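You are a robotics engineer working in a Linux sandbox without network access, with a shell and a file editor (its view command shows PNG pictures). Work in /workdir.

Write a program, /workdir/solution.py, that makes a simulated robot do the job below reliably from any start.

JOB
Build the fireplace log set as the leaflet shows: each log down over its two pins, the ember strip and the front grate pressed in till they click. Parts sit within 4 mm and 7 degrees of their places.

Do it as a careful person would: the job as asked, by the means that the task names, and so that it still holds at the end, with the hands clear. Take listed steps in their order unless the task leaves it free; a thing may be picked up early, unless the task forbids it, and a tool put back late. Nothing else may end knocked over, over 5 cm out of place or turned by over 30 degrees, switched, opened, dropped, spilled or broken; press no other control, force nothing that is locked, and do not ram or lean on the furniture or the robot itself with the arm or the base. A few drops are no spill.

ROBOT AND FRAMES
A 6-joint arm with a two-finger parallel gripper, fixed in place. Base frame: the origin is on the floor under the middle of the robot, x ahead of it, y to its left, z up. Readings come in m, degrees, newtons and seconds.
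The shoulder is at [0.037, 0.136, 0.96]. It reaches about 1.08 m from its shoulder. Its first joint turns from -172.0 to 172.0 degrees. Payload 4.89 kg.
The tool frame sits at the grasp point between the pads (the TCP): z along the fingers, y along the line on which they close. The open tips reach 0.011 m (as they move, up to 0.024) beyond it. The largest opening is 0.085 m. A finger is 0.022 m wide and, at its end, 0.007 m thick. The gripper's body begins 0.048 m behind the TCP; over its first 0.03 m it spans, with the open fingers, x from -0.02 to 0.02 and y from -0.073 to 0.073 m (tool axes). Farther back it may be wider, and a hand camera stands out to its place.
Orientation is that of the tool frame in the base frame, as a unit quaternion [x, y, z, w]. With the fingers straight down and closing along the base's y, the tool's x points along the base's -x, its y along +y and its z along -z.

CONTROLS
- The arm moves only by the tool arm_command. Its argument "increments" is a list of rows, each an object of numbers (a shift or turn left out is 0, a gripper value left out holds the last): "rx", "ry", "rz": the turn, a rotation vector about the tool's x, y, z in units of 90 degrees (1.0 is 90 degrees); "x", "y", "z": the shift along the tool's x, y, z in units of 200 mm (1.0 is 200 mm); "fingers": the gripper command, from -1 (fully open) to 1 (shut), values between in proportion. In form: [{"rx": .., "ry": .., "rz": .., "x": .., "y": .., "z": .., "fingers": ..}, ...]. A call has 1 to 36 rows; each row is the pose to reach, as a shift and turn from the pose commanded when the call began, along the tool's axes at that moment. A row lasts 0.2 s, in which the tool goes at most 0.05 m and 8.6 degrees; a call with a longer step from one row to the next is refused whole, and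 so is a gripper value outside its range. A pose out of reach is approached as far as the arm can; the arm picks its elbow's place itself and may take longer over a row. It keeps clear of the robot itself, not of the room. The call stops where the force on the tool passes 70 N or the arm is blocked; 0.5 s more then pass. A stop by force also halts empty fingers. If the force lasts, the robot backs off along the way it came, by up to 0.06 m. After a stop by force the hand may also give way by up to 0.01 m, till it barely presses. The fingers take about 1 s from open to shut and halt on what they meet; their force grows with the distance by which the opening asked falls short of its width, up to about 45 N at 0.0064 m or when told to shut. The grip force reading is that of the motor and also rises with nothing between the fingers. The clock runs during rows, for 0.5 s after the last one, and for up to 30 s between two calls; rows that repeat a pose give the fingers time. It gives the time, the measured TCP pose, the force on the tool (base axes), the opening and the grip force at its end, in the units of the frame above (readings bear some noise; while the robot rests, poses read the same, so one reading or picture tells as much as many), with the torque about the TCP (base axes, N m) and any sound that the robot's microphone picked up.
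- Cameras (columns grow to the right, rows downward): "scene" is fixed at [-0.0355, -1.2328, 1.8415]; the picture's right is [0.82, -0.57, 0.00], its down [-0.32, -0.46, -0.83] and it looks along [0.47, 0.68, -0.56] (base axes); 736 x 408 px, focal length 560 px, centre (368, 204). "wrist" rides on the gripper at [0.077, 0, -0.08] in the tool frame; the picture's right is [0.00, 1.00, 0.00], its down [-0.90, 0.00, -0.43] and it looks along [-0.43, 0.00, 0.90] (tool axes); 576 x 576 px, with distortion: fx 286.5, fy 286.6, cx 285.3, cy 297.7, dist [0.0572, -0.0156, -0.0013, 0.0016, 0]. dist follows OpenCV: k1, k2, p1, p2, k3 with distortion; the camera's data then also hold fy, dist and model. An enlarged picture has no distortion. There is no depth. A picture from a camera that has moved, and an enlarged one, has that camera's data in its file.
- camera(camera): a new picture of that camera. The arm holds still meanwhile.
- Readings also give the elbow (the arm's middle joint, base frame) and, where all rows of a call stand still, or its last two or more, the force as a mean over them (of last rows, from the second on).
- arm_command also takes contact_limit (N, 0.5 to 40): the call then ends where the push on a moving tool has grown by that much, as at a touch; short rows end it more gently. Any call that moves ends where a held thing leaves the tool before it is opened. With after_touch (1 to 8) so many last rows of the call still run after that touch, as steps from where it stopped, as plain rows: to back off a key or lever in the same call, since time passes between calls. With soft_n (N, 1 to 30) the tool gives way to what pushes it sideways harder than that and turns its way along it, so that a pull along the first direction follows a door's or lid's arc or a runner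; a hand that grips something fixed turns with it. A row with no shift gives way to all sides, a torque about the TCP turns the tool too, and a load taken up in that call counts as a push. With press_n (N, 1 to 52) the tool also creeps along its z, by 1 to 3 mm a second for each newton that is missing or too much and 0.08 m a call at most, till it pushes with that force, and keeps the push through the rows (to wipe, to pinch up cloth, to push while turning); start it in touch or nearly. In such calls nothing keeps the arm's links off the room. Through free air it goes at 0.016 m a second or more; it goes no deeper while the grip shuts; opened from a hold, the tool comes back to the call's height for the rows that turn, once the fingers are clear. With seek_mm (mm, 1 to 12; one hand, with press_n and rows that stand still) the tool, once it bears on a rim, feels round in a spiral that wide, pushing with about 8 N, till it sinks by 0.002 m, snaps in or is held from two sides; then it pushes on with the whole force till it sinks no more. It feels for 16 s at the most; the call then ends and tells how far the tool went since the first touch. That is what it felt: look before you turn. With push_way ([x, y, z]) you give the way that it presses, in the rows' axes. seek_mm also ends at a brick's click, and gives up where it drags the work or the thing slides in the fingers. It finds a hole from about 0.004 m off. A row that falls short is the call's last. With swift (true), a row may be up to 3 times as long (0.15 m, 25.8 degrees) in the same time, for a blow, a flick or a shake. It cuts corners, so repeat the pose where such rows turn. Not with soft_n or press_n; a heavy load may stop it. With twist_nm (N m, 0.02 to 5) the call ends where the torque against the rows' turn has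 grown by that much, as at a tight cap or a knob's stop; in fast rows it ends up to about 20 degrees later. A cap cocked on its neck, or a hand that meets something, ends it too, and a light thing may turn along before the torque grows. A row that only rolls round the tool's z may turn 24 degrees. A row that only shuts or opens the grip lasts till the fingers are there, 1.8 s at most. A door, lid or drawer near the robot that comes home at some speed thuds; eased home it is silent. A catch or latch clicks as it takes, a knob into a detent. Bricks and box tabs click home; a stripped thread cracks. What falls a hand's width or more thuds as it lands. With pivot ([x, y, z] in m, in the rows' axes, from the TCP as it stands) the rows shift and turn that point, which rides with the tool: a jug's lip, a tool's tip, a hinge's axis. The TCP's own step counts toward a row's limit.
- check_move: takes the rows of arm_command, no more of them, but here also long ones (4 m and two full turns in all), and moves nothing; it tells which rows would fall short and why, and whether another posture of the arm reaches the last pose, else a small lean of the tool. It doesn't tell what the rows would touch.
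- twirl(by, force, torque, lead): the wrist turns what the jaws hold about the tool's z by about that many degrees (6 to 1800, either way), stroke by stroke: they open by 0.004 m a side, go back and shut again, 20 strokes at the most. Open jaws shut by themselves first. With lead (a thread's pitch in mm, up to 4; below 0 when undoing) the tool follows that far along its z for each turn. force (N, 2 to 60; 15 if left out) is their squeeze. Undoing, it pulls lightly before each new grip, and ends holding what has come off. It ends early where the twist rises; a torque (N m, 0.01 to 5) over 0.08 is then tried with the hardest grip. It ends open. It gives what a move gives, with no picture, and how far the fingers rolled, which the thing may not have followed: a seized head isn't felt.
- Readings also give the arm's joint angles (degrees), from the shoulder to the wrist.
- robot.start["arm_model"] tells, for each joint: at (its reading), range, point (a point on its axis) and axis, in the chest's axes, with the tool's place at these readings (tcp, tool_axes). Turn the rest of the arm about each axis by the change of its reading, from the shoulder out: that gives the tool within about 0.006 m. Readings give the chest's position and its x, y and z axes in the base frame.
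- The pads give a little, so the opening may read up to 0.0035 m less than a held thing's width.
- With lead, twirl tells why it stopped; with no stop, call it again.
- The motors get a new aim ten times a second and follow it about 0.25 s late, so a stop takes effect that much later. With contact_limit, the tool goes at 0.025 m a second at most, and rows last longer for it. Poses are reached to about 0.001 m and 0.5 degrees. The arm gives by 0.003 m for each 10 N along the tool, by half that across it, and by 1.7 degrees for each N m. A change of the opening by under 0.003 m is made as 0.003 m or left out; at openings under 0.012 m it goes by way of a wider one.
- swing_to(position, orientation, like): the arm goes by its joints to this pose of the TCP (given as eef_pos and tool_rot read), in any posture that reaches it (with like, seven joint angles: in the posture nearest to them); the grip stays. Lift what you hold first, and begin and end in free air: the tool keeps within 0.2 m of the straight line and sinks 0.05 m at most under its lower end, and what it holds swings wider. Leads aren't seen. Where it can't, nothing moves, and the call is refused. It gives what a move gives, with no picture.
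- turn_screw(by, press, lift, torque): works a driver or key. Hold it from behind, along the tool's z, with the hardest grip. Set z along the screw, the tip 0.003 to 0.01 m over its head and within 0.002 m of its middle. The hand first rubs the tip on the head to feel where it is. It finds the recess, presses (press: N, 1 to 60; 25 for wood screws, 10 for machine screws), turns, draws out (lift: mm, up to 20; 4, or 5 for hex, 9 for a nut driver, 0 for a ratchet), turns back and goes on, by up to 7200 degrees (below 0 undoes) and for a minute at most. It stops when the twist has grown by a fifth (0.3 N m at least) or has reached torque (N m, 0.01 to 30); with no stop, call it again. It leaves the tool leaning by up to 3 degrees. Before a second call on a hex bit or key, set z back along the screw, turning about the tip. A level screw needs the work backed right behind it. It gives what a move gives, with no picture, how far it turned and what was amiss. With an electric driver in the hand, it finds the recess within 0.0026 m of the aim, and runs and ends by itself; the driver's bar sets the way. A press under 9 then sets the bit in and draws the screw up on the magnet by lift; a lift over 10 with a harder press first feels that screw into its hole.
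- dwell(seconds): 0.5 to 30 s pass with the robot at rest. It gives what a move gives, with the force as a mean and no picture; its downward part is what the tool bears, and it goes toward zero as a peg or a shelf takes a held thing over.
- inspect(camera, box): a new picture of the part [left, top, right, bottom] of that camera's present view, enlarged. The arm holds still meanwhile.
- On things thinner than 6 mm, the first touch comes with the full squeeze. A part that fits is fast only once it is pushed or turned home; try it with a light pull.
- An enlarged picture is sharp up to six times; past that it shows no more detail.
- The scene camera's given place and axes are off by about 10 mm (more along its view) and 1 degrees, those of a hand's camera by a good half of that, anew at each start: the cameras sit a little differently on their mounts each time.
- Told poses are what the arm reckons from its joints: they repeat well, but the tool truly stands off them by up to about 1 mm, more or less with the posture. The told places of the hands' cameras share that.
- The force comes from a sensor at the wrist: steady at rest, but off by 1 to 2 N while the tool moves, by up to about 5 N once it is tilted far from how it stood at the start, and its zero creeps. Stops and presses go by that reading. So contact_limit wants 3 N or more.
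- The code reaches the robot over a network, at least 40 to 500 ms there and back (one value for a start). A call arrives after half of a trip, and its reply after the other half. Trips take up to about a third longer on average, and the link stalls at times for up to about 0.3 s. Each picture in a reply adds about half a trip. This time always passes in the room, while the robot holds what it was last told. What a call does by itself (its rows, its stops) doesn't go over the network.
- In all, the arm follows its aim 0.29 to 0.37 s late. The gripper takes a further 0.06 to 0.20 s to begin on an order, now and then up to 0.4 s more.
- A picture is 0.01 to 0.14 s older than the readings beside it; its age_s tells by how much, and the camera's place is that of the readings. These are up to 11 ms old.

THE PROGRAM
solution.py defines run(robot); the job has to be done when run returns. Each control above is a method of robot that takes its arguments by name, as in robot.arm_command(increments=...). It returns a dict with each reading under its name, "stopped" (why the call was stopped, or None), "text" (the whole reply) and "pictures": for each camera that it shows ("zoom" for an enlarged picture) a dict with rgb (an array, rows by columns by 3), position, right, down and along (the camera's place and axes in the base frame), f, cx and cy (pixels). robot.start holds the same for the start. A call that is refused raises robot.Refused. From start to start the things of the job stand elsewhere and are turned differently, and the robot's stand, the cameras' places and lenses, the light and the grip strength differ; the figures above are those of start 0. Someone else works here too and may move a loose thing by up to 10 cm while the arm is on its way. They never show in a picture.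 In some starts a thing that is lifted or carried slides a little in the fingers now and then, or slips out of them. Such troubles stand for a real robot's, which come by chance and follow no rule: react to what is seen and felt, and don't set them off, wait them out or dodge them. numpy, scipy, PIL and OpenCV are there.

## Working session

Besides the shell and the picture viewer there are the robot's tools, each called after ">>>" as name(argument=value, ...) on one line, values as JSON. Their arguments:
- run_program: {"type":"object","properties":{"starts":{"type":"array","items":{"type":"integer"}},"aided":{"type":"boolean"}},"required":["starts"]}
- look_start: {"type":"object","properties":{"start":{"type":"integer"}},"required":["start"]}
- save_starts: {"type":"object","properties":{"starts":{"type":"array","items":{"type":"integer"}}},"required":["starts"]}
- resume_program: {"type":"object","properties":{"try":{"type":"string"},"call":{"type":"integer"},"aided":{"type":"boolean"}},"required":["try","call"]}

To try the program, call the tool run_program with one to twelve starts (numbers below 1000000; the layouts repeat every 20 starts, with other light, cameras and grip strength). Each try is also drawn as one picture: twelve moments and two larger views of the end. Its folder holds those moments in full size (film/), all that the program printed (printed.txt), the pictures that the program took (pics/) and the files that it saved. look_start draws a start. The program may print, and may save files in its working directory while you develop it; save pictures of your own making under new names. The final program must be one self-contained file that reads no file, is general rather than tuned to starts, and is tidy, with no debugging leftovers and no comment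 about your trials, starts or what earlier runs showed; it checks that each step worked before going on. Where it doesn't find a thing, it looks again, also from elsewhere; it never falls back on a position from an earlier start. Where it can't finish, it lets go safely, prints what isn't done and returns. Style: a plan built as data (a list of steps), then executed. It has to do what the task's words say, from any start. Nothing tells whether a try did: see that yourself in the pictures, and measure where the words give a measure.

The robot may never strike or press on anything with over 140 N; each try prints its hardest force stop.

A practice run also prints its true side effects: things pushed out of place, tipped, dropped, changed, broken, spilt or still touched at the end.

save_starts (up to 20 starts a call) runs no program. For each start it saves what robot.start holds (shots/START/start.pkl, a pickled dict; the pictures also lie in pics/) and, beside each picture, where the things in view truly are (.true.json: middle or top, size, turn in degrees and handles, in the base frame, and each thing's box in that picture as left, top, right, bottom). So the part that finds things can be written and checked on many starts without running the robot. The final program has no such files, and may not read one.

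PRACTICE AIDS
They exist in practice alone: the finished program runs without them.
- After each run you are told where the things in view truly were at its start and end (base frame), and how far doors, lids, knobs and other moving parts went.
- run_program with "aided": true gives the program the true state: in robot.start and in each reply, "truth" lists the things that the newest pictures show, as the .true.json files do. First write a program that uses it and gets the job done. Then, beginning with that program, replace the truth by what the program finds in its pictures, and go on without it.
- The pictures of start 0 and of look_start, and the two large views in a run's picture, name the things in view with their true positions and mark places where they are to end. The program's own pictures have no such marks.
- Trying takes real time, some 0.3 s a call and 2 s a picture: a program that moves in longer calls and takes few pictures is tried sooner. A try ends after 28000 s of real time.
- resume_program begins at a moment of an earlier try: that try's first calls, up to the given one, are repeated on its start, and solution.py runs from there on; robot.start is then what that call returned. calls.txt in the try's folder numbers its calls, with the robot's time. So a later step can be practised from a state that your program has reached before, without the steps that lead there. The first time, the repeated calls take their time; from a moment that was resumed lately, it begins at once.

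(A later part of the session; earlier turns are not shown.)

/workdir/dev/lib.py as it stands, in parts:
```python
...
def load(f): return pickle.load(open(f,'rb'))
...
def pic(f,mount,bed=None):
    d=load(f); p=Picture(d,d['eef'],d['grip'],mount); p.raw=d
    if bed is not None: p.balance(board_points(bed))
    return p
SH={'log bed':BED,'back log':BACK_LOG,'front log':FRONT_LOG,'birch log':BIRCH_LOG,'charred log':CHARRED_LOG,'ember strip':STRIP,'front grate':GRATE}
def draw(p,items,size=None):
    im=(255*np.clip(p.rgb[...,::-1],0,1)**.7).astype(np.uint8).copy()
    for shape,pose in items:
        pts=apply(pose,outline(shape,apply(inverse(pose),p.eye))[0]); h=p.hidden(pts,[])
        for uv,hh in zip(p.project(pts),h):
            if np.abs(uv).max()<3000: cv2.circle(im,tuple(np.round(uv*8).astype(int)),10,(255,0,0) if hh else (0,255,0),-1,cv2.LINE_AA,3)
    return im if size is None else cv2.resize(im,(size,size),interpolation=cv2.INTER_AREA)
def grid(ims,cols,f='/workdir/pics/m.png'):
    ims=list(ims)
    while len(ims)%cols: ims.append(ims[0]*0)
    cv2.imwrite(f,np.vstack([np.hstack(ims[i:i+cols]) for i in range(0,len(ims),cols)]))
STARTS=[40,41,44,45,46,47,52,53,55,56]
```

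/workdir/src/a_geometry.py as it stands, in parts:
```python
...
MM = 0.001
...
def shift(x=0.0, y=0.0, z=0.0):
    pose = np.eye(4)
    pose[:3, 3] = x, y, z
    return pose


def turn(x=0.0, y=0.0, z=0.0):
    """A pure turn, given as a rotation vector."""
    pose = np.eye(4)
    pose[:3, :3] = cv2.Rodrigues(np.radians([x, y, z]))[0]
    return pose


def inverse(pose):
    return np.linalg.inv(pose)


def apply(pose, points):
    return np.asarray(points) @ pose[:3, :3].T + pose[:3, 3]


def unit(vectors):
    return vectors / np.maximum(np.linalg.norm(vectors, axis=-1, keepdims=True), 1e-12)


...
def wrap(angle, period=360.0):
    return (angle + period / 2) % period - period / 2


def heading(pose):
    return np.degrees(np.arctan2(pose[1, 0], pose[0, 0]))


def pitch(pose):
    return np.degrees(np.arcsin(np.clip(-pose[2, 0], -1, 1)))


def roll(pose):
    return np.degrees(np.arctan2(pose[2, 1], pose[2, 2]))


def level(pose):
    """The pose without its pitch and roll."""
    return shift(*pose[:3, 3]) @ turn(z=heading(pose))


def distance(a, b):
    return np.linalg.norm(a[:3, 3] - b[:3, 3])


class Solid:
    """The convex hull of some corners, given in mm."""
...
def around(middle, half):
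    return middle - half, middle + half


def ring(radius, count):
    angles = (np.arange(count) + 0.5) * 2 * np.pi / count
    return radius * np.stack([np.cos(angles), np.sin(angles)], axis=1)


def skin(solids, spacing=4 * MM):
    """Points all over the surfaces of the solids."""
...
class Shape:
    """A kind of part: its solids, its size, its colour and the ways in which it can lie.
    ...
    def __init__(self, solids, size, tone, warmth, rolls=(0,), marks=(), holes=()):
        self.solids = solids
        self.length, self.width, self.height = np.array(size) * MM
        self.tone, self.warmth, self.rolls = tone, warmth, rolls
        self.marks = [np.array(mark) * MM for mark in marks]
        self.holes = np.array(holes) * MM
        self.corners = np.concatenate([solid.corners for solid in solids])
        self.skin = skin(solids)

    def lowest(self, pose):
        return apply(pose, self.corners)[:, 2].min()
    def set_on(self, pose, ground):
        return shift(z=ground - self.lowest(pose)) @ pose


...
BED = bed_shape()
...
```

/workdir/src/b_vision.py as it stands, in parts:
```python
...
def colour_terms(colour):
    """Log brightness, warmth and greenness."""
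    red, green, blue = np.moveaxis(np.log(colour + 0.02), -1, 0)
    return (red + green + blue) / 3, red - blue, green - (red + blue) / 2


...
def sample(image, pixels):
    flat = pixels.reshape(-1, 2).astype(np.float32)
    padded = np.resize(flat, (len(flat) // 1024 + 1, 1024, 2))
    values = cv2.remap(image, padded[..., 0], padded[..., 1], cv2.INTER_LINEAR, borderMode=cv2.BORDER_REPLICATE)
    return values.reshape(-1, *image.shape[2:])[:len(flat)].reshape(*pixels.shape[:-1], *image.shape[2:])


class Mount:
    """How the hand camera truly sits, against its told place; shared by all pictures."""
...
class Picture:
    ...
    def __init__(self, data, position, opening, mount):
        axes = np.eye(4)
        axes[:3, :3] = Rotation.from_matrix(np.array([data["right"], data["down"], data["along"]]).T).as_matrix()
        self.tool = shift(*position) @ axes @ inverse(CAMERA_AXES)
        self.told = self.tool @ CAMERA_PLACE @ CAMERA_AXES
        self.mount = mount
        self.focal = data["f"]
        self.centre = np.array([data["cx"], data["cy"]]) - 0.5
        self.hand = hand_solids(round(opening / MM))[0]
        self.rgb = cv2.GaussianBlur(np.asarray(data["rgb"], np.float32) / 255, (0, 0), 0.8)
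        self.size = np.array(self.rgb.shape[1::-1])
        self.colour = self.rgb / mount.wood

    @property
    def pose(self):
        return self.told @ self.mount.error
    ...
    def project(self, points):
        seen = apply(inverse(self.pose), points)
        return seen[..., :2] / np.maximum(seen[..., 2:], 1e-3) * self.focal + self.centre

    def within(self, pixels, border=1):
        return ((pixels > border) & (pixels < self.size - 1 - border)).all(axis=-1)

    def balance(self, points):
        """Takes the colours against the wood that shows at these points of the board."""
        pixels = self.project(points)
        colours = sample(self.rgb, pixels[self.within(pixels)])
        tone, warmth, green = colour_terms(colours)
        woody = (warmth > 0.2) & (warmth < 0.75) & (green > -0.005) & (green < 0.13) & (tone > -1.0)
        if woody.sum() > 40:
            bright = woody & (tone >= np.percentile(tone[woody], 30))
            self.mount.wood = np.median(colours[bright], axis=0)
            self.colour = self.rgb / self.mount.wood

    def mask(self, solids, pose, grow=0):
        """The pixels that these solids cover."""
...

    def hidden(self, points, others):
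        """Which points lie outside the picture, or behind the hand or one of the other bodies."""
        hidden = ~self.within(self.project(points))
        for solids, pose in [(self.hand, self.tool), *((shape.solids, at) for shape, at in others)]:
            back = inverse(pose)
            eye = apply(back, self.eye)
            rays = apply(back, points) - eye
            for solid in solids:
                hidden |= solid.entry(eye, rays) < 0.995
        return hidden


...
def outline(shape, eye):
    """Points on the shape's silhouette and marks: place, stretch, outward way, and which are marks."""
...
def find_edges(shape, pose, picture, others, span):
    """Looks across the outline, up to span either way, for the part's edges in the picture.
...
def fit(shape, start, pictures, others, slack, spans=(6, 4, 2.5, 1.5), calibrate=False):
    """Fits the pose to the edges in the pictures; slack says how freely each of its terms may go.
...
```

```bash
cd /workdir && cat > src/c_search.py <<'E'
# ---------------------------------------------------------------- finding parts

CELL = 2.5 * MM
CELLS = np.stack(np.meshgrid(np.arange(-0.6, 0.6, CELL), np.arange(-0.32, 0.32, CELL), [0.0]), axis=-1)[:, :, 0]


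def likeness_map(shape, pictures, plane, others):
    """How much each cell of a level plane looks like this kind of part, where no known body is."""
    total, count = np.full(CELLS.shape[:2], 0.003), np.full(CELLS.shape[:2], 0.01)
    for picture in pictures:
        pixels = picture.project(apply(plane, CELLS))
        seen = picture.within(pixels) & (sample(picture.covered(others).astype(np.float32), pixels) < 0.5)
        total += seen * sample(picture.likeness(shape), pixels)
        count += seen
    return (total / count).astype(np.float32)


def matches(shape, like, plane, allowed, count):
    """The best places for the part's footprint on a likeness map, as (score, level pose)."""
    reach = int((shape.length / 2 + shape.width / 2 + 12 * MM) / CELL)
    rows, columns = np.mgrid[-reach:reach + 1, -reach:reach + 1] * CELL
    angles, scores = np.arange(0, 180, 4), []
    for angle in np.radians(angles):
        outside = np.maximum(np.abs(columns * np.cos(angle) + rows * np.sin(angle)) - shape.length / 2,
                             np.abs(rows * np.cos(angle) - columns * np.sin(angle)) - shape.width / 2)
        core, border = outside < 0, (outside > 3 * MM) & (outside < 12 * MM)
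        scores.append(cv2.filter2D(like, -1, core / core.sum() - 0.8 * border / border.sum()))
    best, angle_of = np.where(allowed, np.max(scores, axis=0), -1), np.argmax(scores, axis=0)
    found = []
    for _ in range(count):
        cell = np.unravel_index(np.argmax(best), best.shape)
        found.append((best[cell], plane @ shift(*CELLS[cell]) @ turn(z=angles[angle_of[cell]])))
        best[np.linalg.norm(CELLS - CELLS[cell], axis=-1) < 0.045] = -1
    return found


def overlap(shape, pose, pictures, others):
    """From 0 to 1, how well the part at this pose coincides with a patch of its colour."""
    common = union = 1e-6
    for picture in pictures:
        like, hand = picture.likeness(shape), picture.covered([])
        inside = picture.mask(shape.solids, pose) & ~hand
        grow = round(6 * MM * picture.focal / distance(picture.pose, pose))
        beside = picture.mask(shape.solids, pose, grow) & ~inside & ~picture.covered(others)
        common += like[inside].sum()
        union += inside.sum() + like[beside].sum() + 1
    return common / union


def hole_contrast(shape, pose, pictures, others):
    """How much darker than their surroundings the places of a log's holes are."""
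    spots = np.r_[ring(2 * MM, 6), ring(7 * MM, 12)]
    contrasts = []
    for picture, way, hole in itertools.product(pictures, (1, -1), shape.holes):
        points = apply(pose, np.c_[spots, np.zeros(len(spots))] + hole * (1, 1, way))
        if way * unit(picture.eye - points[0]) @ pose[:3, 2] > 0.3 and not picture.hidden(points, others).any():
            tone = colour_terms(sample(picture.colour, picture.project(points)))[0]
            contrasts.append(np.percentile(tone[6:], 25) - tone[:6].mean())
    return np.sum(contrasts) / (len(contrasts) + 0.5)


def log_roll(shape, pose, pictures, others):
    """The roll at which a log's holes show; a log that shows none lies on its side."""
    tries = [level(pose) @ turn(y=pitch(pose)) @ turn(x=angle) for angle in range(-88, 92, 4)]
    contrasts = [max(hole_contrast(shape, at @ shift(x=along * MM), pictures, others) for along in (-2, 0, 2))
                 for at in tries]
    return roll(tries[np.argmax(contrasts)]) if max(contrasts) > 0.15 else 90


def lying_pose(shape, guess, pictures, others, ground, free=False):
    """Fits a part that lies near the guess, in each way that it can lie; gives (score, pose)."""
    slack = (30, 30, 10, 1, 5, 10) if free else (30, 30, 0.3, 0.1, 0.1, 10)
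    spans = (10, 7, 4, 2.5, 1.5) if free else (10, 6, 3)
    results = []
    for angle in shape.rolls:
        start = level(guess) @ turn(y=pitch(guess)) @ turn(x=angle)
        start = shape.set_on(shift(*(guess[:3, 3] - apply(start, shape.body_middle))) @ start, ground)
        pose, support = fit(shape, start, pictures, others, slack, spans)
        if len(shape.holes) and free:
            start = level(pose) @ turn(y=pitch(pose)) @ turn(x=log_roll(shape, pose, pictures, others))
            pose, support = fit(shape, start, pictures, others, (30, 30, 10, 5, 5, 10), spans[2:])
        results.append((overlap(shape, pose, pictures, others) + support, pose))
    return max(results, key=lambda result: result[0])
E
python3 - <<'E'
import re
p='/workdir/src/b_vision.py'; s=open(p).read()
s=s.replace('''        self.colour = self.rgb / mount.wood

    @property
    def pose''','''        self.colour, self.likenesses = self.rgb / mount.wood, {}

    @property
    def pose''')
s=s.replace('''            self.colour = self.rgb / self.mount.wood

''','''            self.colour, self.likenesses = self.rgb / self.mount.wood, {}

    def likeness(self, shape):
        if shape not in self.likenesses:
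            self.likenesses[shape] = likeness(shape, self.colour).astype(np.float32)
        return self.likenesses[shape]

''')
s=s.replace('''    def hidden(self''','''    def covered(self, others):
        """The pixels that the hand and the other bodies cover."""
        masks = [self.mask(shape.solids, pose, 2) for shape, pose in others]
        return np.any([self.mask(self.hand, self.tool, 2), *masks], axis=0)

    def hidden(self''')
open(p,'w').write(s)
p='/workdir/src/a_geometry.py'; s=open(p).read()
s=s.replace("        self.skin = skin(solids)\n","        self.skin = skin(solids)\n        self.body_middle = self.skin.mean(axis=0)\n")
open(p,'w').write(s)
p='/workdir/dev/lib.py'; s=open(p).read()
s=s.replace("[a-b]_","[a-c]_")
open(p,'w').write(s)
E
cat > dev/t6.py <<'E'
from lib import *
ORDER=[6,1,4,7,5,2,3]
ims=[]
for s in STARTS:
    D=f'../runs/010_start{s}/'; T=load(D+'truth.pkl'); bed,err=load(D+'cal.pkl')
    if bed[1,0]>0: bed=bed@turn(z=180)
    m=Mount(); m.error=err
    P=[pic(D+'over.pkl',m,bed)]
    known=[(BED,bed)]; ground=bed[2,3]-.02
    allowed=(CELLS[...,1]<.19)&(CELLS[...,1]>-.24)&(np.abs(CELLS[...,0])<.52)
    t0=time.time(); print(s)
    for k in ORDER:
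        sh=SH[T[k]['name']]
        plane=level(bed)@shift(z=-.02+sh.height*.6)
        ms=matches(sh,likeness_map(sh,P,plane,known),plane,allowed,3)
        res=[lying_pose(sh,g,P,known,ground) for sc,g in ms]
        i=int(np.argmax([r[0] for r in res])); sc,pose=res[i]
        known.append((sh,pose))
        t=min((t for t in T if t['name']==T[k]['name']),key=lambda t:np.linalg.norm(np.array(t['centre'])-pose[:3,3]))
        c=apply(pose,(sh.corners.min(0)+sh.corners.max(0))/2)
        print('  ',t['name'][:7].ljust(7),np.array([x[0] for x in ms]),np.array([r[0] for r in res]),(c-t['centre'])/MM,round(wrap(heading(pose)-t['yaw'],180),1),round(roll(pose)),t['tilt'])
    print(round(time.time()-t0,1))
    ims.append(draw(P[0],known)[100:400])
grid(ims,3)
E
cd dev && python3 t6.py
```

```text
40
   ember s [0.99 0.76 0.76] [1.73 1.32 1.39] [ 1.23 -0.31 -0.82] 0.4 0 0
   back lo [0.64 0.51 0.5 ] [1.2  0.77 0.81] [ 1.02  0.18 -0.29] 0.4 0 0
   birch l [0.73 0.62 0.48] [1.26 1.24 0.71] [ 1.3  -0.78 -0.31] -0.0 0 0
   front g [0.72 0.58 0.57] [1.24 0.95 0.86] [-0.16 -0.13 -0.81] 0.3 0 0
   charred [0.93 0.55 0.51] [1.27 0.67 0.54] [ 1.03  0.13 -0.81] -0.0 0 0
   front l [0.87 0.85 0.51] [1.29 1.34 0.7 ] [ 1.16 -0.05 -0.32] 0.2 0 0
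   front l [0.87 0.5  0.48] [1.29 0.8  1.05] [ 1.44 -0.51 -0.3 ] 0.2 0 0
3.4
41
   ember s [0.99 0.76 0.76] [1.77 1.42 1.44] [ 1.67  0.09 -0.3 ] -0.5 0 0
   back lo [0.66 0.52 0.52] [1.34 0.88 0.91] [ 1.41 -0.01  0.22] -0.4 0 0
   birch l [0.78 0.54 0.5 ] [1.3  0.89 0.64] [ 1.98 -0.17  0.21] -0.8 0 0
   front g [0.77 0.62 0.61] [1.4  1.03 0.99] [ 0.96  0.52 -0.29] -0.5 0 0
   charred [0.93 0.58 0.57] [1.48 0.79 0.89] [ 1.16 -0.65 -0.29] -0.6 0 0
   front l [0.86 0.78 0.55] [1.33 1.28 1.1 ] [ 2.07 -0.28  0.2 ] -0.7 0 0
   front l [0.78 0.55 0.5 ] [1.28 1.1  0.83] [1.55 0.74 0.21] -0.9 0 0
3.2
44
   ember s [0.99 0.77 0.75] [1.82 1.4  1.47] [-0.21  0.05  0.46] 0.5 0 0
   back lo [0.64 0.49 0.49] [1.31 1.03 0.95] [0.09 1.13 0.95] 0.2 0 0
   birch l [0.84 0.54 0.54] [1.3  0.72 0.78] [-0.21  0.39  0.95] 0.5 0 0
   front g [0.58 0.56 0.46] [1.12 0.81 0.62] [-0.21 -0.38  1.14] 0.6 98 98
   charred [0.95 0.53 0.53] [1.22 0.75 0.65] [-0.11 -0.9   0.46] 0.4 0 0
   front l [0.92 0.92 0.53] [1.34 1.34 0.8 ] [-0.42  0.36  0.96] 0.1 0 0
   front l [0.92 0.53 0.52] [1.34 1.01 0.97] [0.15 1.04 0.95] 0.2 0 0
3.6
45
   ember s [0.99 0.77 0.75] [1.56 1.18 1.15] [ 0.47  1.26 -0.5 ] -0.3 0 0
   back lo [0.56 0.51 0.44] [1.32 0.85 0.9 ] [0.75 4.77 0.  ] -2.3 0 0
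   birch l [0.78 0.5  0.5 ] [1.22 0.7  0.75] [0.31 0.75 0.  ] -0.5 0 0
   front g [0.71 0.59 0.57] [1.4  0.85 0.96] [-0.12  1.55  0.18] -0.0 98 98
   charred [0.96 0.57 0.55] [1.56 0.87 0.94] [-0.08  0.87 -0.5 ] 0.3 0 0
   front l [0.85 0.85 0.53] [1.25 1.21 1.  ] [ 0.49  1.24 -0.  ] -0.7 0 0
   front l [0.85 0.53 0.51] [1.21 1.   0.78] [1.2  1.15 0.  ] -0.7 0 0
3.3
46
   ember s [0.99 0.76 0.76] [1.75 1.4  1.41] [ 0.78  0.35 -0.2 ] 0.0 0 0
   back lo [0.69 0.55 0.51] [1.44 0.99 1.05] [0.31 0.34 0.31] 0.1 0 0
   birch l [0.76 0.49 0.49] [1.3  0.7  0.67] [1.33 0.29 0.3 ] -0.2 0 0
   front g [0.86 0.7  0.69] [1.1  0.79 0.91] [ 0.76  1.44 -0.19] 0.1 0 0
   charred [0.96 0.56 0.54] [1.36 0.69 0.59] [ 0.97  0.04 -0.2 ] -0.1 0 0
   front l [0.9  0.89 0.54] [1.49 1.25 0.68] [1.13 0.22 0.3 ] 0.6 0 0
   front l [0.89 0.54 0.53] [1.25 0.68 0.98] [1.08 0.73 0.3 ] -0.6 0 0
3.5
47
   ember s [0.99 0.76 0.75] [1.86 1.48 1.47] [ 0.34 -0.54 -0.48] -0.4 0 0
   back lo [0.66 0.49 0.48] [1.47 0.96 0.99] [ 1.08 -0.53  0.04] -0.4 0 0
   birch l [0.7  0.66 0.65] [1.23 1.19 1.21] [ 0.78 -0.4   0.02] -0.1 0 0
   front g [0.4  0.38 0.36] [1.11 0.71 0.57] [-0.29  0.28  0.21] 0.1 98 98
   charred [0.94 0.52 0.51] [1.37 0.71 0.65] [ 0.16 -0.35 -0.47] -0.1 0 0
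   front l [0.9  0.87 0.57] [1.36 1.48 1.23] [ 1.1  -0.05  0.02] -0.2 0 0
   front l [0.9  0.57 0.52] [1.36 1.23 0.94] [ 1.43 -0.42  0.03] -0.6 0 0
3.4
52
   ember s [0.94 0.71 0.7 ] [1.65 1.28 1.28] [-0.02 -0.65  0.16] -0.4 90 90
   back lo [0.64 0.52 0.5 ] [1.5  1.02 1.08] [0.47 0.6  0.18] -0.5 0 0
   birch l [0.76 0.51 0.46] [1.32 0.71 0.78] [0.35 0.58 0.17] -0.3 0 0
   front g [0.83 0.67 0.66] [1.18 0.89 1.09] [-0.52  1.08 -0.33] -0.2 0 0
   charred [0.95 0.55 0.54] [1.38 0.66 0.61] [-0.33 -0.34 -0.34] -0.2 0 0
   front l [0.88 0.79 0.54] [1.44 1.28 1.16] [ 0.78 -0.13  0.16] -0.1 0 0
   front l [0.79 0.54 0.52] [1.28 1.16 0.89] [0.18 0.53 0.17] -0.1 0 0
3.1
53
   ember s [0.96 0.74 0.7 ] [1.59 1.31 1.31] [ 0.72  0.61 -1.14] 0.4 90 90
   back lo [0.69 0.55 0.54] [1.5  1.02 1.02] [ 0.81  0.65 -1.16] 0.2 0 0
   birch l [0.77 0.51 0.48] [1.34 0.72 0.76] [ 0.66  0.04 -1.16] -0.1 0 0
   front g [0.82 0.67 0.66] [1.1  0.77 0.85] [-0.81  1.59 -1.65] 0.2 0 0
   charred [0.94 0.55 0.54] [1.24 0.66 0.62] [ 0.28 -0.22 -1.65] 0.3 0 0
   front l [0.9  0.89 0.52] [1.33 1.43 0.79] [ 0.64  0.82 -1.15] 0.2 0 0
   front l [0.9  0.53 0.46] [1.33 0.82 0.76] [ 1.17  0.17 -1.15] -0.0 0 0
3.6
55
   ember s [0.93 0.7  0.69] [1.58 1.21 1.33] [-0.39  1.67 -0.33] 0.3 90 90
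   back lo [0.69 0.55 0.55] [1.32 0.9  0.87] [-1.06  2.37 -0.33] 0.3 0 0
   birch l [0.78 0.5  0.5 ] [1.28 0.75 0.7 ] [-0.47  1.73 -0.34] 0.4 0 0
   front g [0.8  0.64 0.62] [1.09 0.64 0.78] [-0.    0.57 -0.15] 1.7 -98 98
   charred [0.96 0.56 0.54] [1.25 0.64 0.57] [ 0.24  0.99 -0.84] 0.6 0 0
   front l [0.88 0.88 0.52] [1.26 1.32 1.16] [-0.4   1.66 -0.34] 0.3 0 0
   front l [0.88 0.52 0.51] [1.26 1.16 0.76] [-0.27  1.29 -0.34] -0.2 0 0
3.4
56
   ember s [0.99 0.76 0.75] [1.84 1.44 1.45] [ 0.3   1.04 -1.19] 0.4 0 0
   back lo [0.58 0.48 0.47] [1.18 0.95 0.84] [ 2.37 -1.87 -0.69] 2.1 0 0
   birch l [0.82 0.53 0.52] [1.34 0.82 0.74] [ 0.76  0.36 -0.69] 0.0 0 0
   front g [0.73 0.61 0.57] [1.38 0.97 1.02] [-0.58  1.32 -1.19] 0.3 0 0
   charred [0.95 0.54 0.51] [1.56 0.92 0.97] [-0.42  0.31 -1.19] -0.2 0 0
   front l [0.88 0.86 0.51] [1.35 1.46 0.73] [ 1.08  1.41 -0.69] 0.2 0 0
   front l [0.88 0.51 0.43] [1.35 0.94 0.89] [ 1.42  1.29 -0.69] 0.0 0 0
3.4
```

```bash
cd /workdir/dev && cat > t7.py <<'E'
from lib import *
from collections import defaultdict
acc=defaultdict(list)
def tpose(t,bed):
    return shift(*t['centre'])@turn(z=t['yaw'])
for s in STARTS:
    D=f'../runs/010_start{s}/'; T=load(D+'truth.pkl'); bed,err=load(D+'cal.pkl')
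    m=Mount(); m.error=err; pic(D+'over.pkl',m,bed)
    line=[]
    for k in range(1,8):
        sh=SH[T[k]['name']]; P=[pic(D+f'p{k}_{j}.pkl',m,bed) for j in (0,1)]
        t0=time.time()
        sc,pose=lying_pose(sh,tpose(T[k],bed)@shift(.003,-.003,0),P,[(BED,bed)],bed[2,3]-.02,True)
        t=T[k]; c=apply(pose,(sh.corners.min(0)+sh.corners.max(0))/2)
        ov=overlap(sh,pose,P,[(BED,bed)])
        print(s,t['name'][:7].ljust(7),round(ov,2),round(sc-ov,2),(c-t['centre'])/MM,round(wrap(heading(pose)-t['yaw'],180),1),round(pitch(pose),1),round(roll(pose),1),t['tilt'],round(hole_contrast(sh,pose,P,[]),2) if len(sh.holes) else '',round(time.time()-t0,1))
        for p in P:
            mk=cv2.erode(p.mask(sh.solids,pose).astype(np.uint8),np.ones((5,5))).astype(bool)&~p.covered([])
            acc[t['name']].append(np.percentile(np.array(colour_terms(p.colour[mk])),[5,25,50,75,95],axis=1))
for n,a in acc.items():
    a=np.array(a); print(n)
    for j,nm in enumerate(('tone','warm','green')): print('  ',nm,a[:,:,j].mean(0),'median range',a[:,2,j].min().round(2),a[:,2,j].max().round(2))
E
python3 t7.py
```

```text
40 back lo 0.68 0.65 [ 0.7  -0.   -0.38] 0.6 0.0 -0.4 0 0.97 0.3
40 front l 0.82 0.79 [ 0.35 -0.   -0.66] 0.3 -0.2 0.1 0 1.8 0.3
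40 front l 0.84 0.84 [ 0.55 -0.6  -0.66] 0.3 -0.3 -0.1 0 1.77 0.3
40 birch l 0.68 0.77 [-0.08 -0.64 -0.34] 0.3 -0.0 -0.0 0 1.61 0.4
40 charred 0.92 0.86 [ 0.18  0.08 -1.35] 0.2 0.2 -0.6 0 1.37 0.4
40 ember s 0.93 0.91 [ 0.14 -0.13 -5.16] 0.3 0.2 -179.9 0  0.4
40 front g 0.91 0.78 [-0.12 -0.71 -2.48] 0.4 -0.2 -0.1 0  0.4
41 back lo 0.83 0.6 [0.75 0.77 0.1 ] -0.4 0.1 0.4 0 0.88 0.4
41 front l 0.83 0.8 [ 1.25  0.38 -0.03] -0.6 -0.1 0.2 0 1.69 0.4
41 front l 0.86 0.8 [ 1.15  1.23 -0.66] -0.6 -0.3 -0.1 0 1.67 0.3
41 birch l 0.7 0.78 [ 1.28  0.52 -0.37] -0.6 -0.1 0.5 0 1.53 0.3
41 charred 0.94 0.89 [ 0.81 -0.26 -0.54] -0.5 0.1 0.7 0 1.14 0.3
41 ember s 0.94 0.92 [ 1.15 -0.03  0.05] -0.5 0.2 0.1 0  0.4
41 front g 0.93 0.85 [ 1.15  0.44 -1.92] -0.5 -0.2 0.1 0  0.4
44 back lo 0.78 0.64 [0.42 0.94 1.24] 0.5 0.3 0.1 0 0.83 0.3
44 front l 0.83 0.73 [-0.16  0.45  0.88] 0.3 0.0 0.4 0 1.67 0.3
44 front l 0.85 0.75 [-0.35  0.25  0.9 ] 0.4 -0.0 0.2 0 1.68 0.3
44 birch l 0.69 0.78 [0.02 0.62 1.52] 0.3 0.3 0.2 0 1.54 0.3
44 charred 0.92 0.84 [ 0.49 -0.07  0.65] 0.4 0.2 -0.4 0 1.14 0.3
44 ember s 0.95 0.94 [ 0.11 -0.27  0.55] 0.4 0.5 0.2 0  0.4
44 front g 0.83 0.5 [-0.1   1.69  2.29] 0.3 -0.1 98.1 98  0.4
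45 back lo 0.85 0.65 [-0.37 -0.06  0.1 ] -0.2 0.2 0.2 0 0.99 0.3
45 front l 0.83 0.78 [-0.2  -0.14 -0.73] -0.4 -0.1 0.3 0 1.67 0.3
45 front l 0.85 0.78 [-0.25 -0.17 -0.61] -0.4 -0.1 0.1 0 1.66 0.3
45 birch l 0.72 0.77 [ 0.3   0.02 -0.37] -0.4 -0.0 0.3 0 1.54 0.3
45 charred 0.95 0.91 [ 0.12  0.58 -0.78] -0.3 0.2 0.2 0 1.15 0.3
45 ember s 0.93 0.88 [-0.48 -0.29 -4.96] -0.4 0.6 -179.9 0  0.4
45 front g 0.86 0.77 [-0.24 -0.17 -0.23] -0.1 -0.4 98.0 98  0.4
46 back lo 0.85 0.63 [ 0.63 -0.23  0.62] 0.2 0.2 0.8 0 0.83 0.3
46 front l 0.89 0.87 [ 1.72 -0.65 -0.01] 0.3 0.1 1.2 0 1.64 0.3
46 front l 0.85 0.78 [ 1.37 -0.16 -0.11] -0.0 -0.2 0.3 0 1.57 0.3
46 birch l 0.66 0.77 [ 0.66 -0.95  0.22] -0.0 -0.0 0.1 0 1.5 0.3
46 charred 0.93 0.85 [ 0.1  -0.89 -0.39] 0.1 0.0 0.5 0 1.13 0.3
46 ember s 0.93 0.87 [ 0.15 -0.05  0.22] 0.0 0.1 0.1 0  0.4
46 front g 0.9 0.84 [ 0.37 -0.62 -1.47] 0.1 -0.0 -0.1 0  0.4
47 back lo 0.83 0.67 [ 0.5  -0.21  0.04] -0.2 0.2 0.4 0 0.88 0.3
47 front l 0.83 0.8 [ 0.78  0.3  -0.48] -0.4 -0.3 0.3 0 1.77 0.3
47 front l 0.86 0.81 [ 1.12 -0.27 -0.49] -0.4 -0.4 0.5 0 1.7 0.3
47 birch l 0.64 0.76 [ 0.49 -0.35 -0.05] -0.0 0.0 0.6 0 1.64 0.3
47 charred 0.92 0.86 [ 0.44 -0.41 -0.8 ] -0.3 -0.1 0.4 0 1.33 0.3
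47 ember s 0.92 0.9 [ 0.07 -0.96 -4.53] -0.4 0.3 -179.9 0  0.4
47 front g 0.84 0.71 [-0.01 -0.13 -0.5 ] -0.2 0.0 98.0 98  0.4
52 back lo 0.86 0.67 [0.45 0.1  0.04] -0.2 0.1 1.0 0 0.98 0.4
52 front l 0.84 0.79 [ 0.63 -0.62 -0.34] -0.3 -0.2 0.3 0 1.69 0.4
52 front l 0.86 0.79 [-0.17 -0.31  0.07] -0.3 -0.3 0.2 0 1.73 0.4
52 birch l 0.69 0.8 [ 0.24 -0.4  -0.05] -0.3 -0.2 -0.1 0 1.57 0.3
52 charred 0.94 0.9 [-0.34 -1.13 -0.84] -0.1 -0.1 -0.3 0 1.15 0.3
52 ember s 0.9 0.88 [ 2.34 -0.66 -2.73] -0.5 -0.0 -179.9 90  0.4
52 front g 0.91 0.82 [-0.39 -0.74 -1.49] -0.1 -0.5 -0.5 0  0.4
53 back lo 0.88 0.7 [-0.07  0.15 -0.97] 0.3 0.3 0.1 0 0.91 0.3
53 front l 0.82 0.76 [ 0.19  0.52 -1.85] 0.2 -0.2 -0.1 0 1.73 0.3
53 front l 0.84 0.73 [ 0.25 -0.11 -1.66] 0.2 -0.2 -0.2 0 1.71 0.3
53 birch l 0.68 0.78 [ 0.81  0.22 -1.72] 0.2 -0.0 0.8 0 1.62 0.3
53 charred 0.92 0.86 [ 0.44 -0.2  -2.04] 0.3 -0.1 0.5 0 1.17 0.3
53 ember s 0.93 0.79 [ 0.45 -1.02 -1.19] 0.3 -0.0 89.9 90  0.4
53 front g 0.89 0.68 [ 0.02  0.31 -3.46] 0.2 0.0 -0.1 0  0.4
55 back lo 0.67 0.62 [-0.65  0.5  -0.01] 0.7 0.4 0.3 0 0.85 0.3
55 front l 0.86 0.8 [-0.4   0.15 -0.1 ] 0.5 0.1 -0.0 0 1.51 0.3
55 front l 0.87 0.8 [-0.46 -0.48 -0.49] 0.5 0.1 0.5 0 1.51 0.3
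55 birch l 0.65 0.78 [-0.45  0.06 -0.44] 0.5 0.1 0.4 0 1.43 0.3
55 charred 0.94 0.86 [-0.06 -0.64 -0.89] 0.6 0.2 -0.1 0 0.97 0.3
55 ember s 0.89 0.87 [ 2.6   1.21 -3.66] 0.2 -0.0 -179.9 90  0.4
55 front g 0.86 0.71 [ 0.06  0.11 -0.68] 0.3 0.2 98.0 98  0.4
56 back lo 0.89 0.62 [ 0.55 -0.51 -0.8 ] -0.2 0.2 0.9 0 0.97 0.4
56 front l 0.85 0.81 [ 0.25  0.33 -0.93] 0.2 -0.0 0.0 0 1.66 0.3
56 front l 0.86 0.83 [ 0.24 -0.02 -0.75] 0.2 0.0 -0.0 0 1.65 0.3
56 birch l 0.72 0.77 [-0.08 -0.13 -0.68] 0.2 0.0 0.2 0 1.54 0.3
56 charred 0.94 0.92 [-0.64 -0.58 -1.47] -0.2 0.1 -1.0 0 1.14 0.3
56 ember s 0.94 0.91 [-0.31 -0.24 -0.93] 0.2 0.5 0.1 0  0.4
56 front g 0.93 0.85 [-0.34 -0.36 -2.92] 0.3 -0.1 -0.2 0  0.4
back log
   tone [-0.86 -0.61 -0.44 -0.37 -0.3 ] median range -0.56 -0.25
   warm [0.02 0.06 0.09 0.12 0.18] median range 0.06 0.19
   green [-0.07 -0.07 -0.06 -0.05 -0.04] median range -0.07 -0.05
front log
   tone [-0.62 -0.28 -0.1  -0.    0.08] median range -0.18 0.02
   warm [-0.36 -0.35 -0.34 -0.31 -0.25] median range -0.37 -0.25
   green [-0.05 -0.05 -0.04 -0.04 -0.03] median range -0.05 -0.03
birch log
   tone [-0.29  0.07  0.22  0.29  0.36] median range 0.18 0.27
   warm [-0.41 -0.39 -0.38 -0.36 -0.26] median range -0.4 -0.36
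   green [-0.05 -0.05 -0.05 -0.04 -0.04] median range -0.06 -0.04
charred log
   tone [-1.44 -1.03 -0.86 -0.78 -0.72] median range -0.89 -0.8
   warm [-0.41 -0.39 -0.38 -0.36 -0.25] median range -0.42 -0.34
   green [-0.08 -0.08 -0.07 -0.06 -0.05] median range -0.08 -0.06
ember strip
   tone [-0.99 -0.76 -0.52 -0.39 -0.29] median range -0.77 -0.3
   warm [0.61 0.71 0.78 0.87 0.99] median range 0.72 0.85
   green [-0.14 -0.09 -0.07 -0.04 -0.  ] median range -0.09 -0.03
front grate
   tone [-1.64 -1.3  -1.06 -0.97 -0.84] median range -1.21 -0.87
   warm [-0.45 -0.44 -0.42 -0.34 -0.16] median range -0.45 -0.38
   green [-0.08 -0.07 -0.06 -0.06 -0.03] median range -0.07 -0.06
```

```bash
cd /workdir/dev && cat > t8.py <<'E'
from lib import *
ims=[]
for s,k in ((40,7),(45,7),(40,6),(55,6)):
    D=f'../runs/010_start{s}/'; T=load(D+'truth.pkl'); bed,err=load(D+'cal.pkl')
    m=Mount(); m.error=err; pic(D+'over.pkl',m,bed)
    sh=SH[T[k]['name']]; P=[pic(D+f'p{k}_{j}.pkl',m,bed) for j in (0,1)]
    sc,pose=lying_pose(sh,shift(*T[k]['centre'])@turn(z=T[k]['yaw']),P,[(BED,bed)],bed[2,3]-.02,False)
    pose,_=fit(sh,pose,P,[],(30,30,.1,.1,.1,10))
    for p in P:
        im=(255*np.clip(p.rgb[...,::-1],0,1)**.55).astype(np.uint8); c=p.project(apply(pose,[.06,0,.01])); K=3
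        c=np.clip(c,80,496); o=(c-80).astype(int)
        im=cv2.resize(im[o[1]:o[1]+160,o[0]:o[0]+160],None,fx=K,fy=K,interpolation=cv2.INTER_CUBIC)
        for uv in p.project(apply(pose,outline(sh,apply(inverse(pose),p.eye))[0])):
            cv2.circle(im,tuple(np.round(((uv-o+.5)*K-.5)*8).astype(int)),12,(0,255,0),-1,cv2.LINE_AA,3)
        ims.append(im)
grid(ims,4)
E
python3 t8.py
```

```text
(no output)
```

View /workdir/pics/m.png

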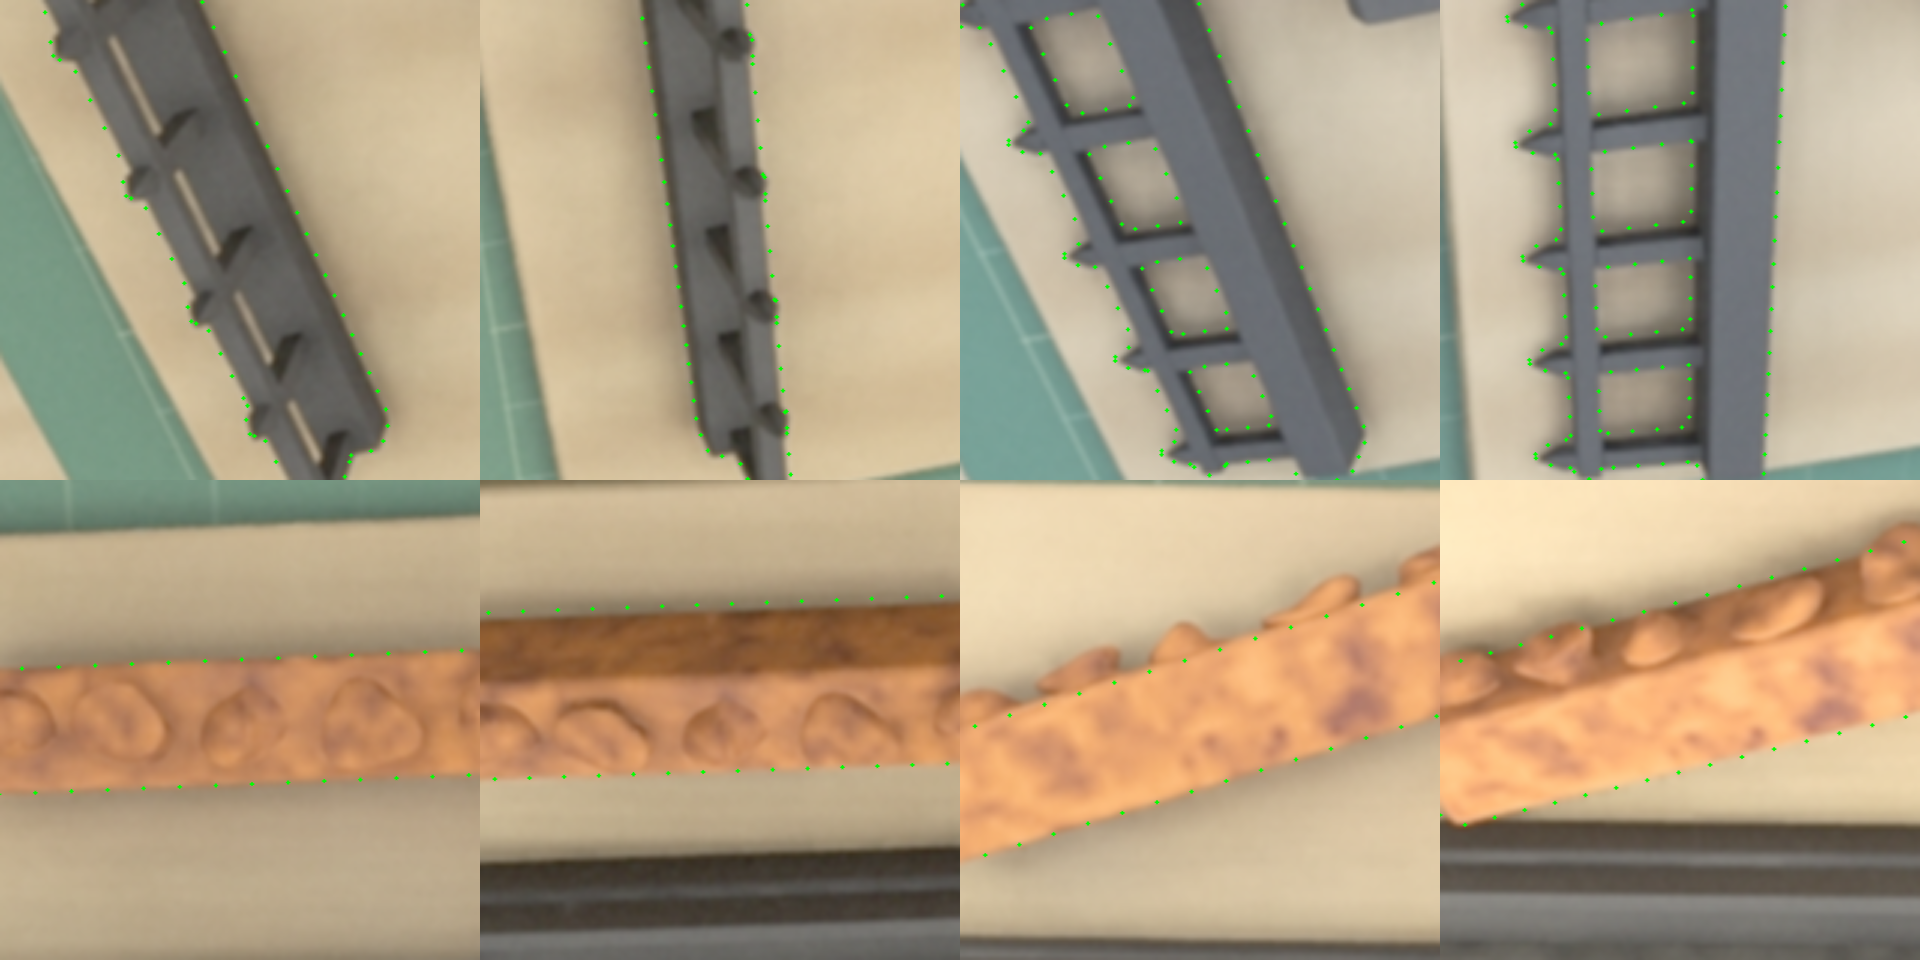

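```bash
cd /workdir/dev && cat > t9.py <<'E'
from lib import *
data=[]
for s in STARTS:
    D=f'../runs/010_start{s}/'; T=load(D+'truth.pkl'); bed,err=load(D+'cal.pkl')
    m=Mount(); m.error=err; pic(D+'over.pkl',m,bed)
    P=[pic(D+f'p7_{j}.pkl',m,bed) for j in (0,1)]
    sc,pose=lying_pose(GRATE,shift(*T[7]['centre'])@turn(z=T[7]['yaw']),P,[(BED,bed)],bed[2,3]-.02,False)
    if s!=44: data.append((P,pose,bed[2,3]-.02))
def mk(q):
    hb,wb,r0,r1,wr,wp,lp,lr,pp=q
    solids=[box(around(0,125),around(0,wb),(-7,hb-7)),box(around(0,lr),around(0,wr),(r0-7,r1-7))]
    for x in np.arange(-4,5)*pp:
        solids.append(box(around(x,lp),around(0,wp),(hb-7,r0-7)))
        solids.append(Solid([(x+u*size,v*size,z-7) for u,v in ring(1,6) for size,z in ((3,r1),(3.6,r1+2.5),(1,50.5))]))
    return Shape(solids,(250,16,14),GRATE.tone,GRATE.warmth,rolls=GRATE.rolls)
def cost(q):
    sh=mk(q); c=0
    for P,pose,g in data:
        pose,_=fit(sh,sh.set_on(pose,g),P,[],(30,30,.05,.05,.05,10),(2.5,1.5))
        for p in P:
            pts,pl,w=find_edges(sh,pose,p,[],.002)
            e=(apply(inverse(p.pose)@pose,pts)*pl).sum(1)/MM
            c+=(np.minimum(np.abs(e),1)*w).sum()/w.sum()
    return c/len(data)/2
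q=np.array([13.5,8,36,42,3,3,3,124,29.5]); best=cost(q); print(best)
for it in range(2):
  for i in range(9):
    st=[.5,.25,.5,.5,.25,.25,.25,1,.1][i]
    for d in (st,-st):
        while True:
            r=q.copy(); r[i]+=d; c=cost(r)
            if c<best-1e-4: best,q=c,r
            else: break
  print(best,q)
E
python3 t9.py
```

```text
0.39851612116124063
0.2077814589796149 [ 15.     7.75  36.    40.5    3.     3.5    3.   125.    29.7 ]
0.18208722419317383 [ 16.     7.75  36.    40.5    3.     2.75   3.   125.    29.7 ]
```

```bash
cd /workdir/dev && sed -i 's/q=np.array(\[13.5,8,36,42,3,3,3,124,29.5\])/q=np.array([16,8,36,41,3,3,3,125,29.75])/; s/range(2):$/range(1):/' t9.py && python3 t9.py
```

```text
0.2527225781156205
0.18198167690303463 [ 15.     7.75  36.    40.5    3.     2.5    3.   125.    29.75]
```

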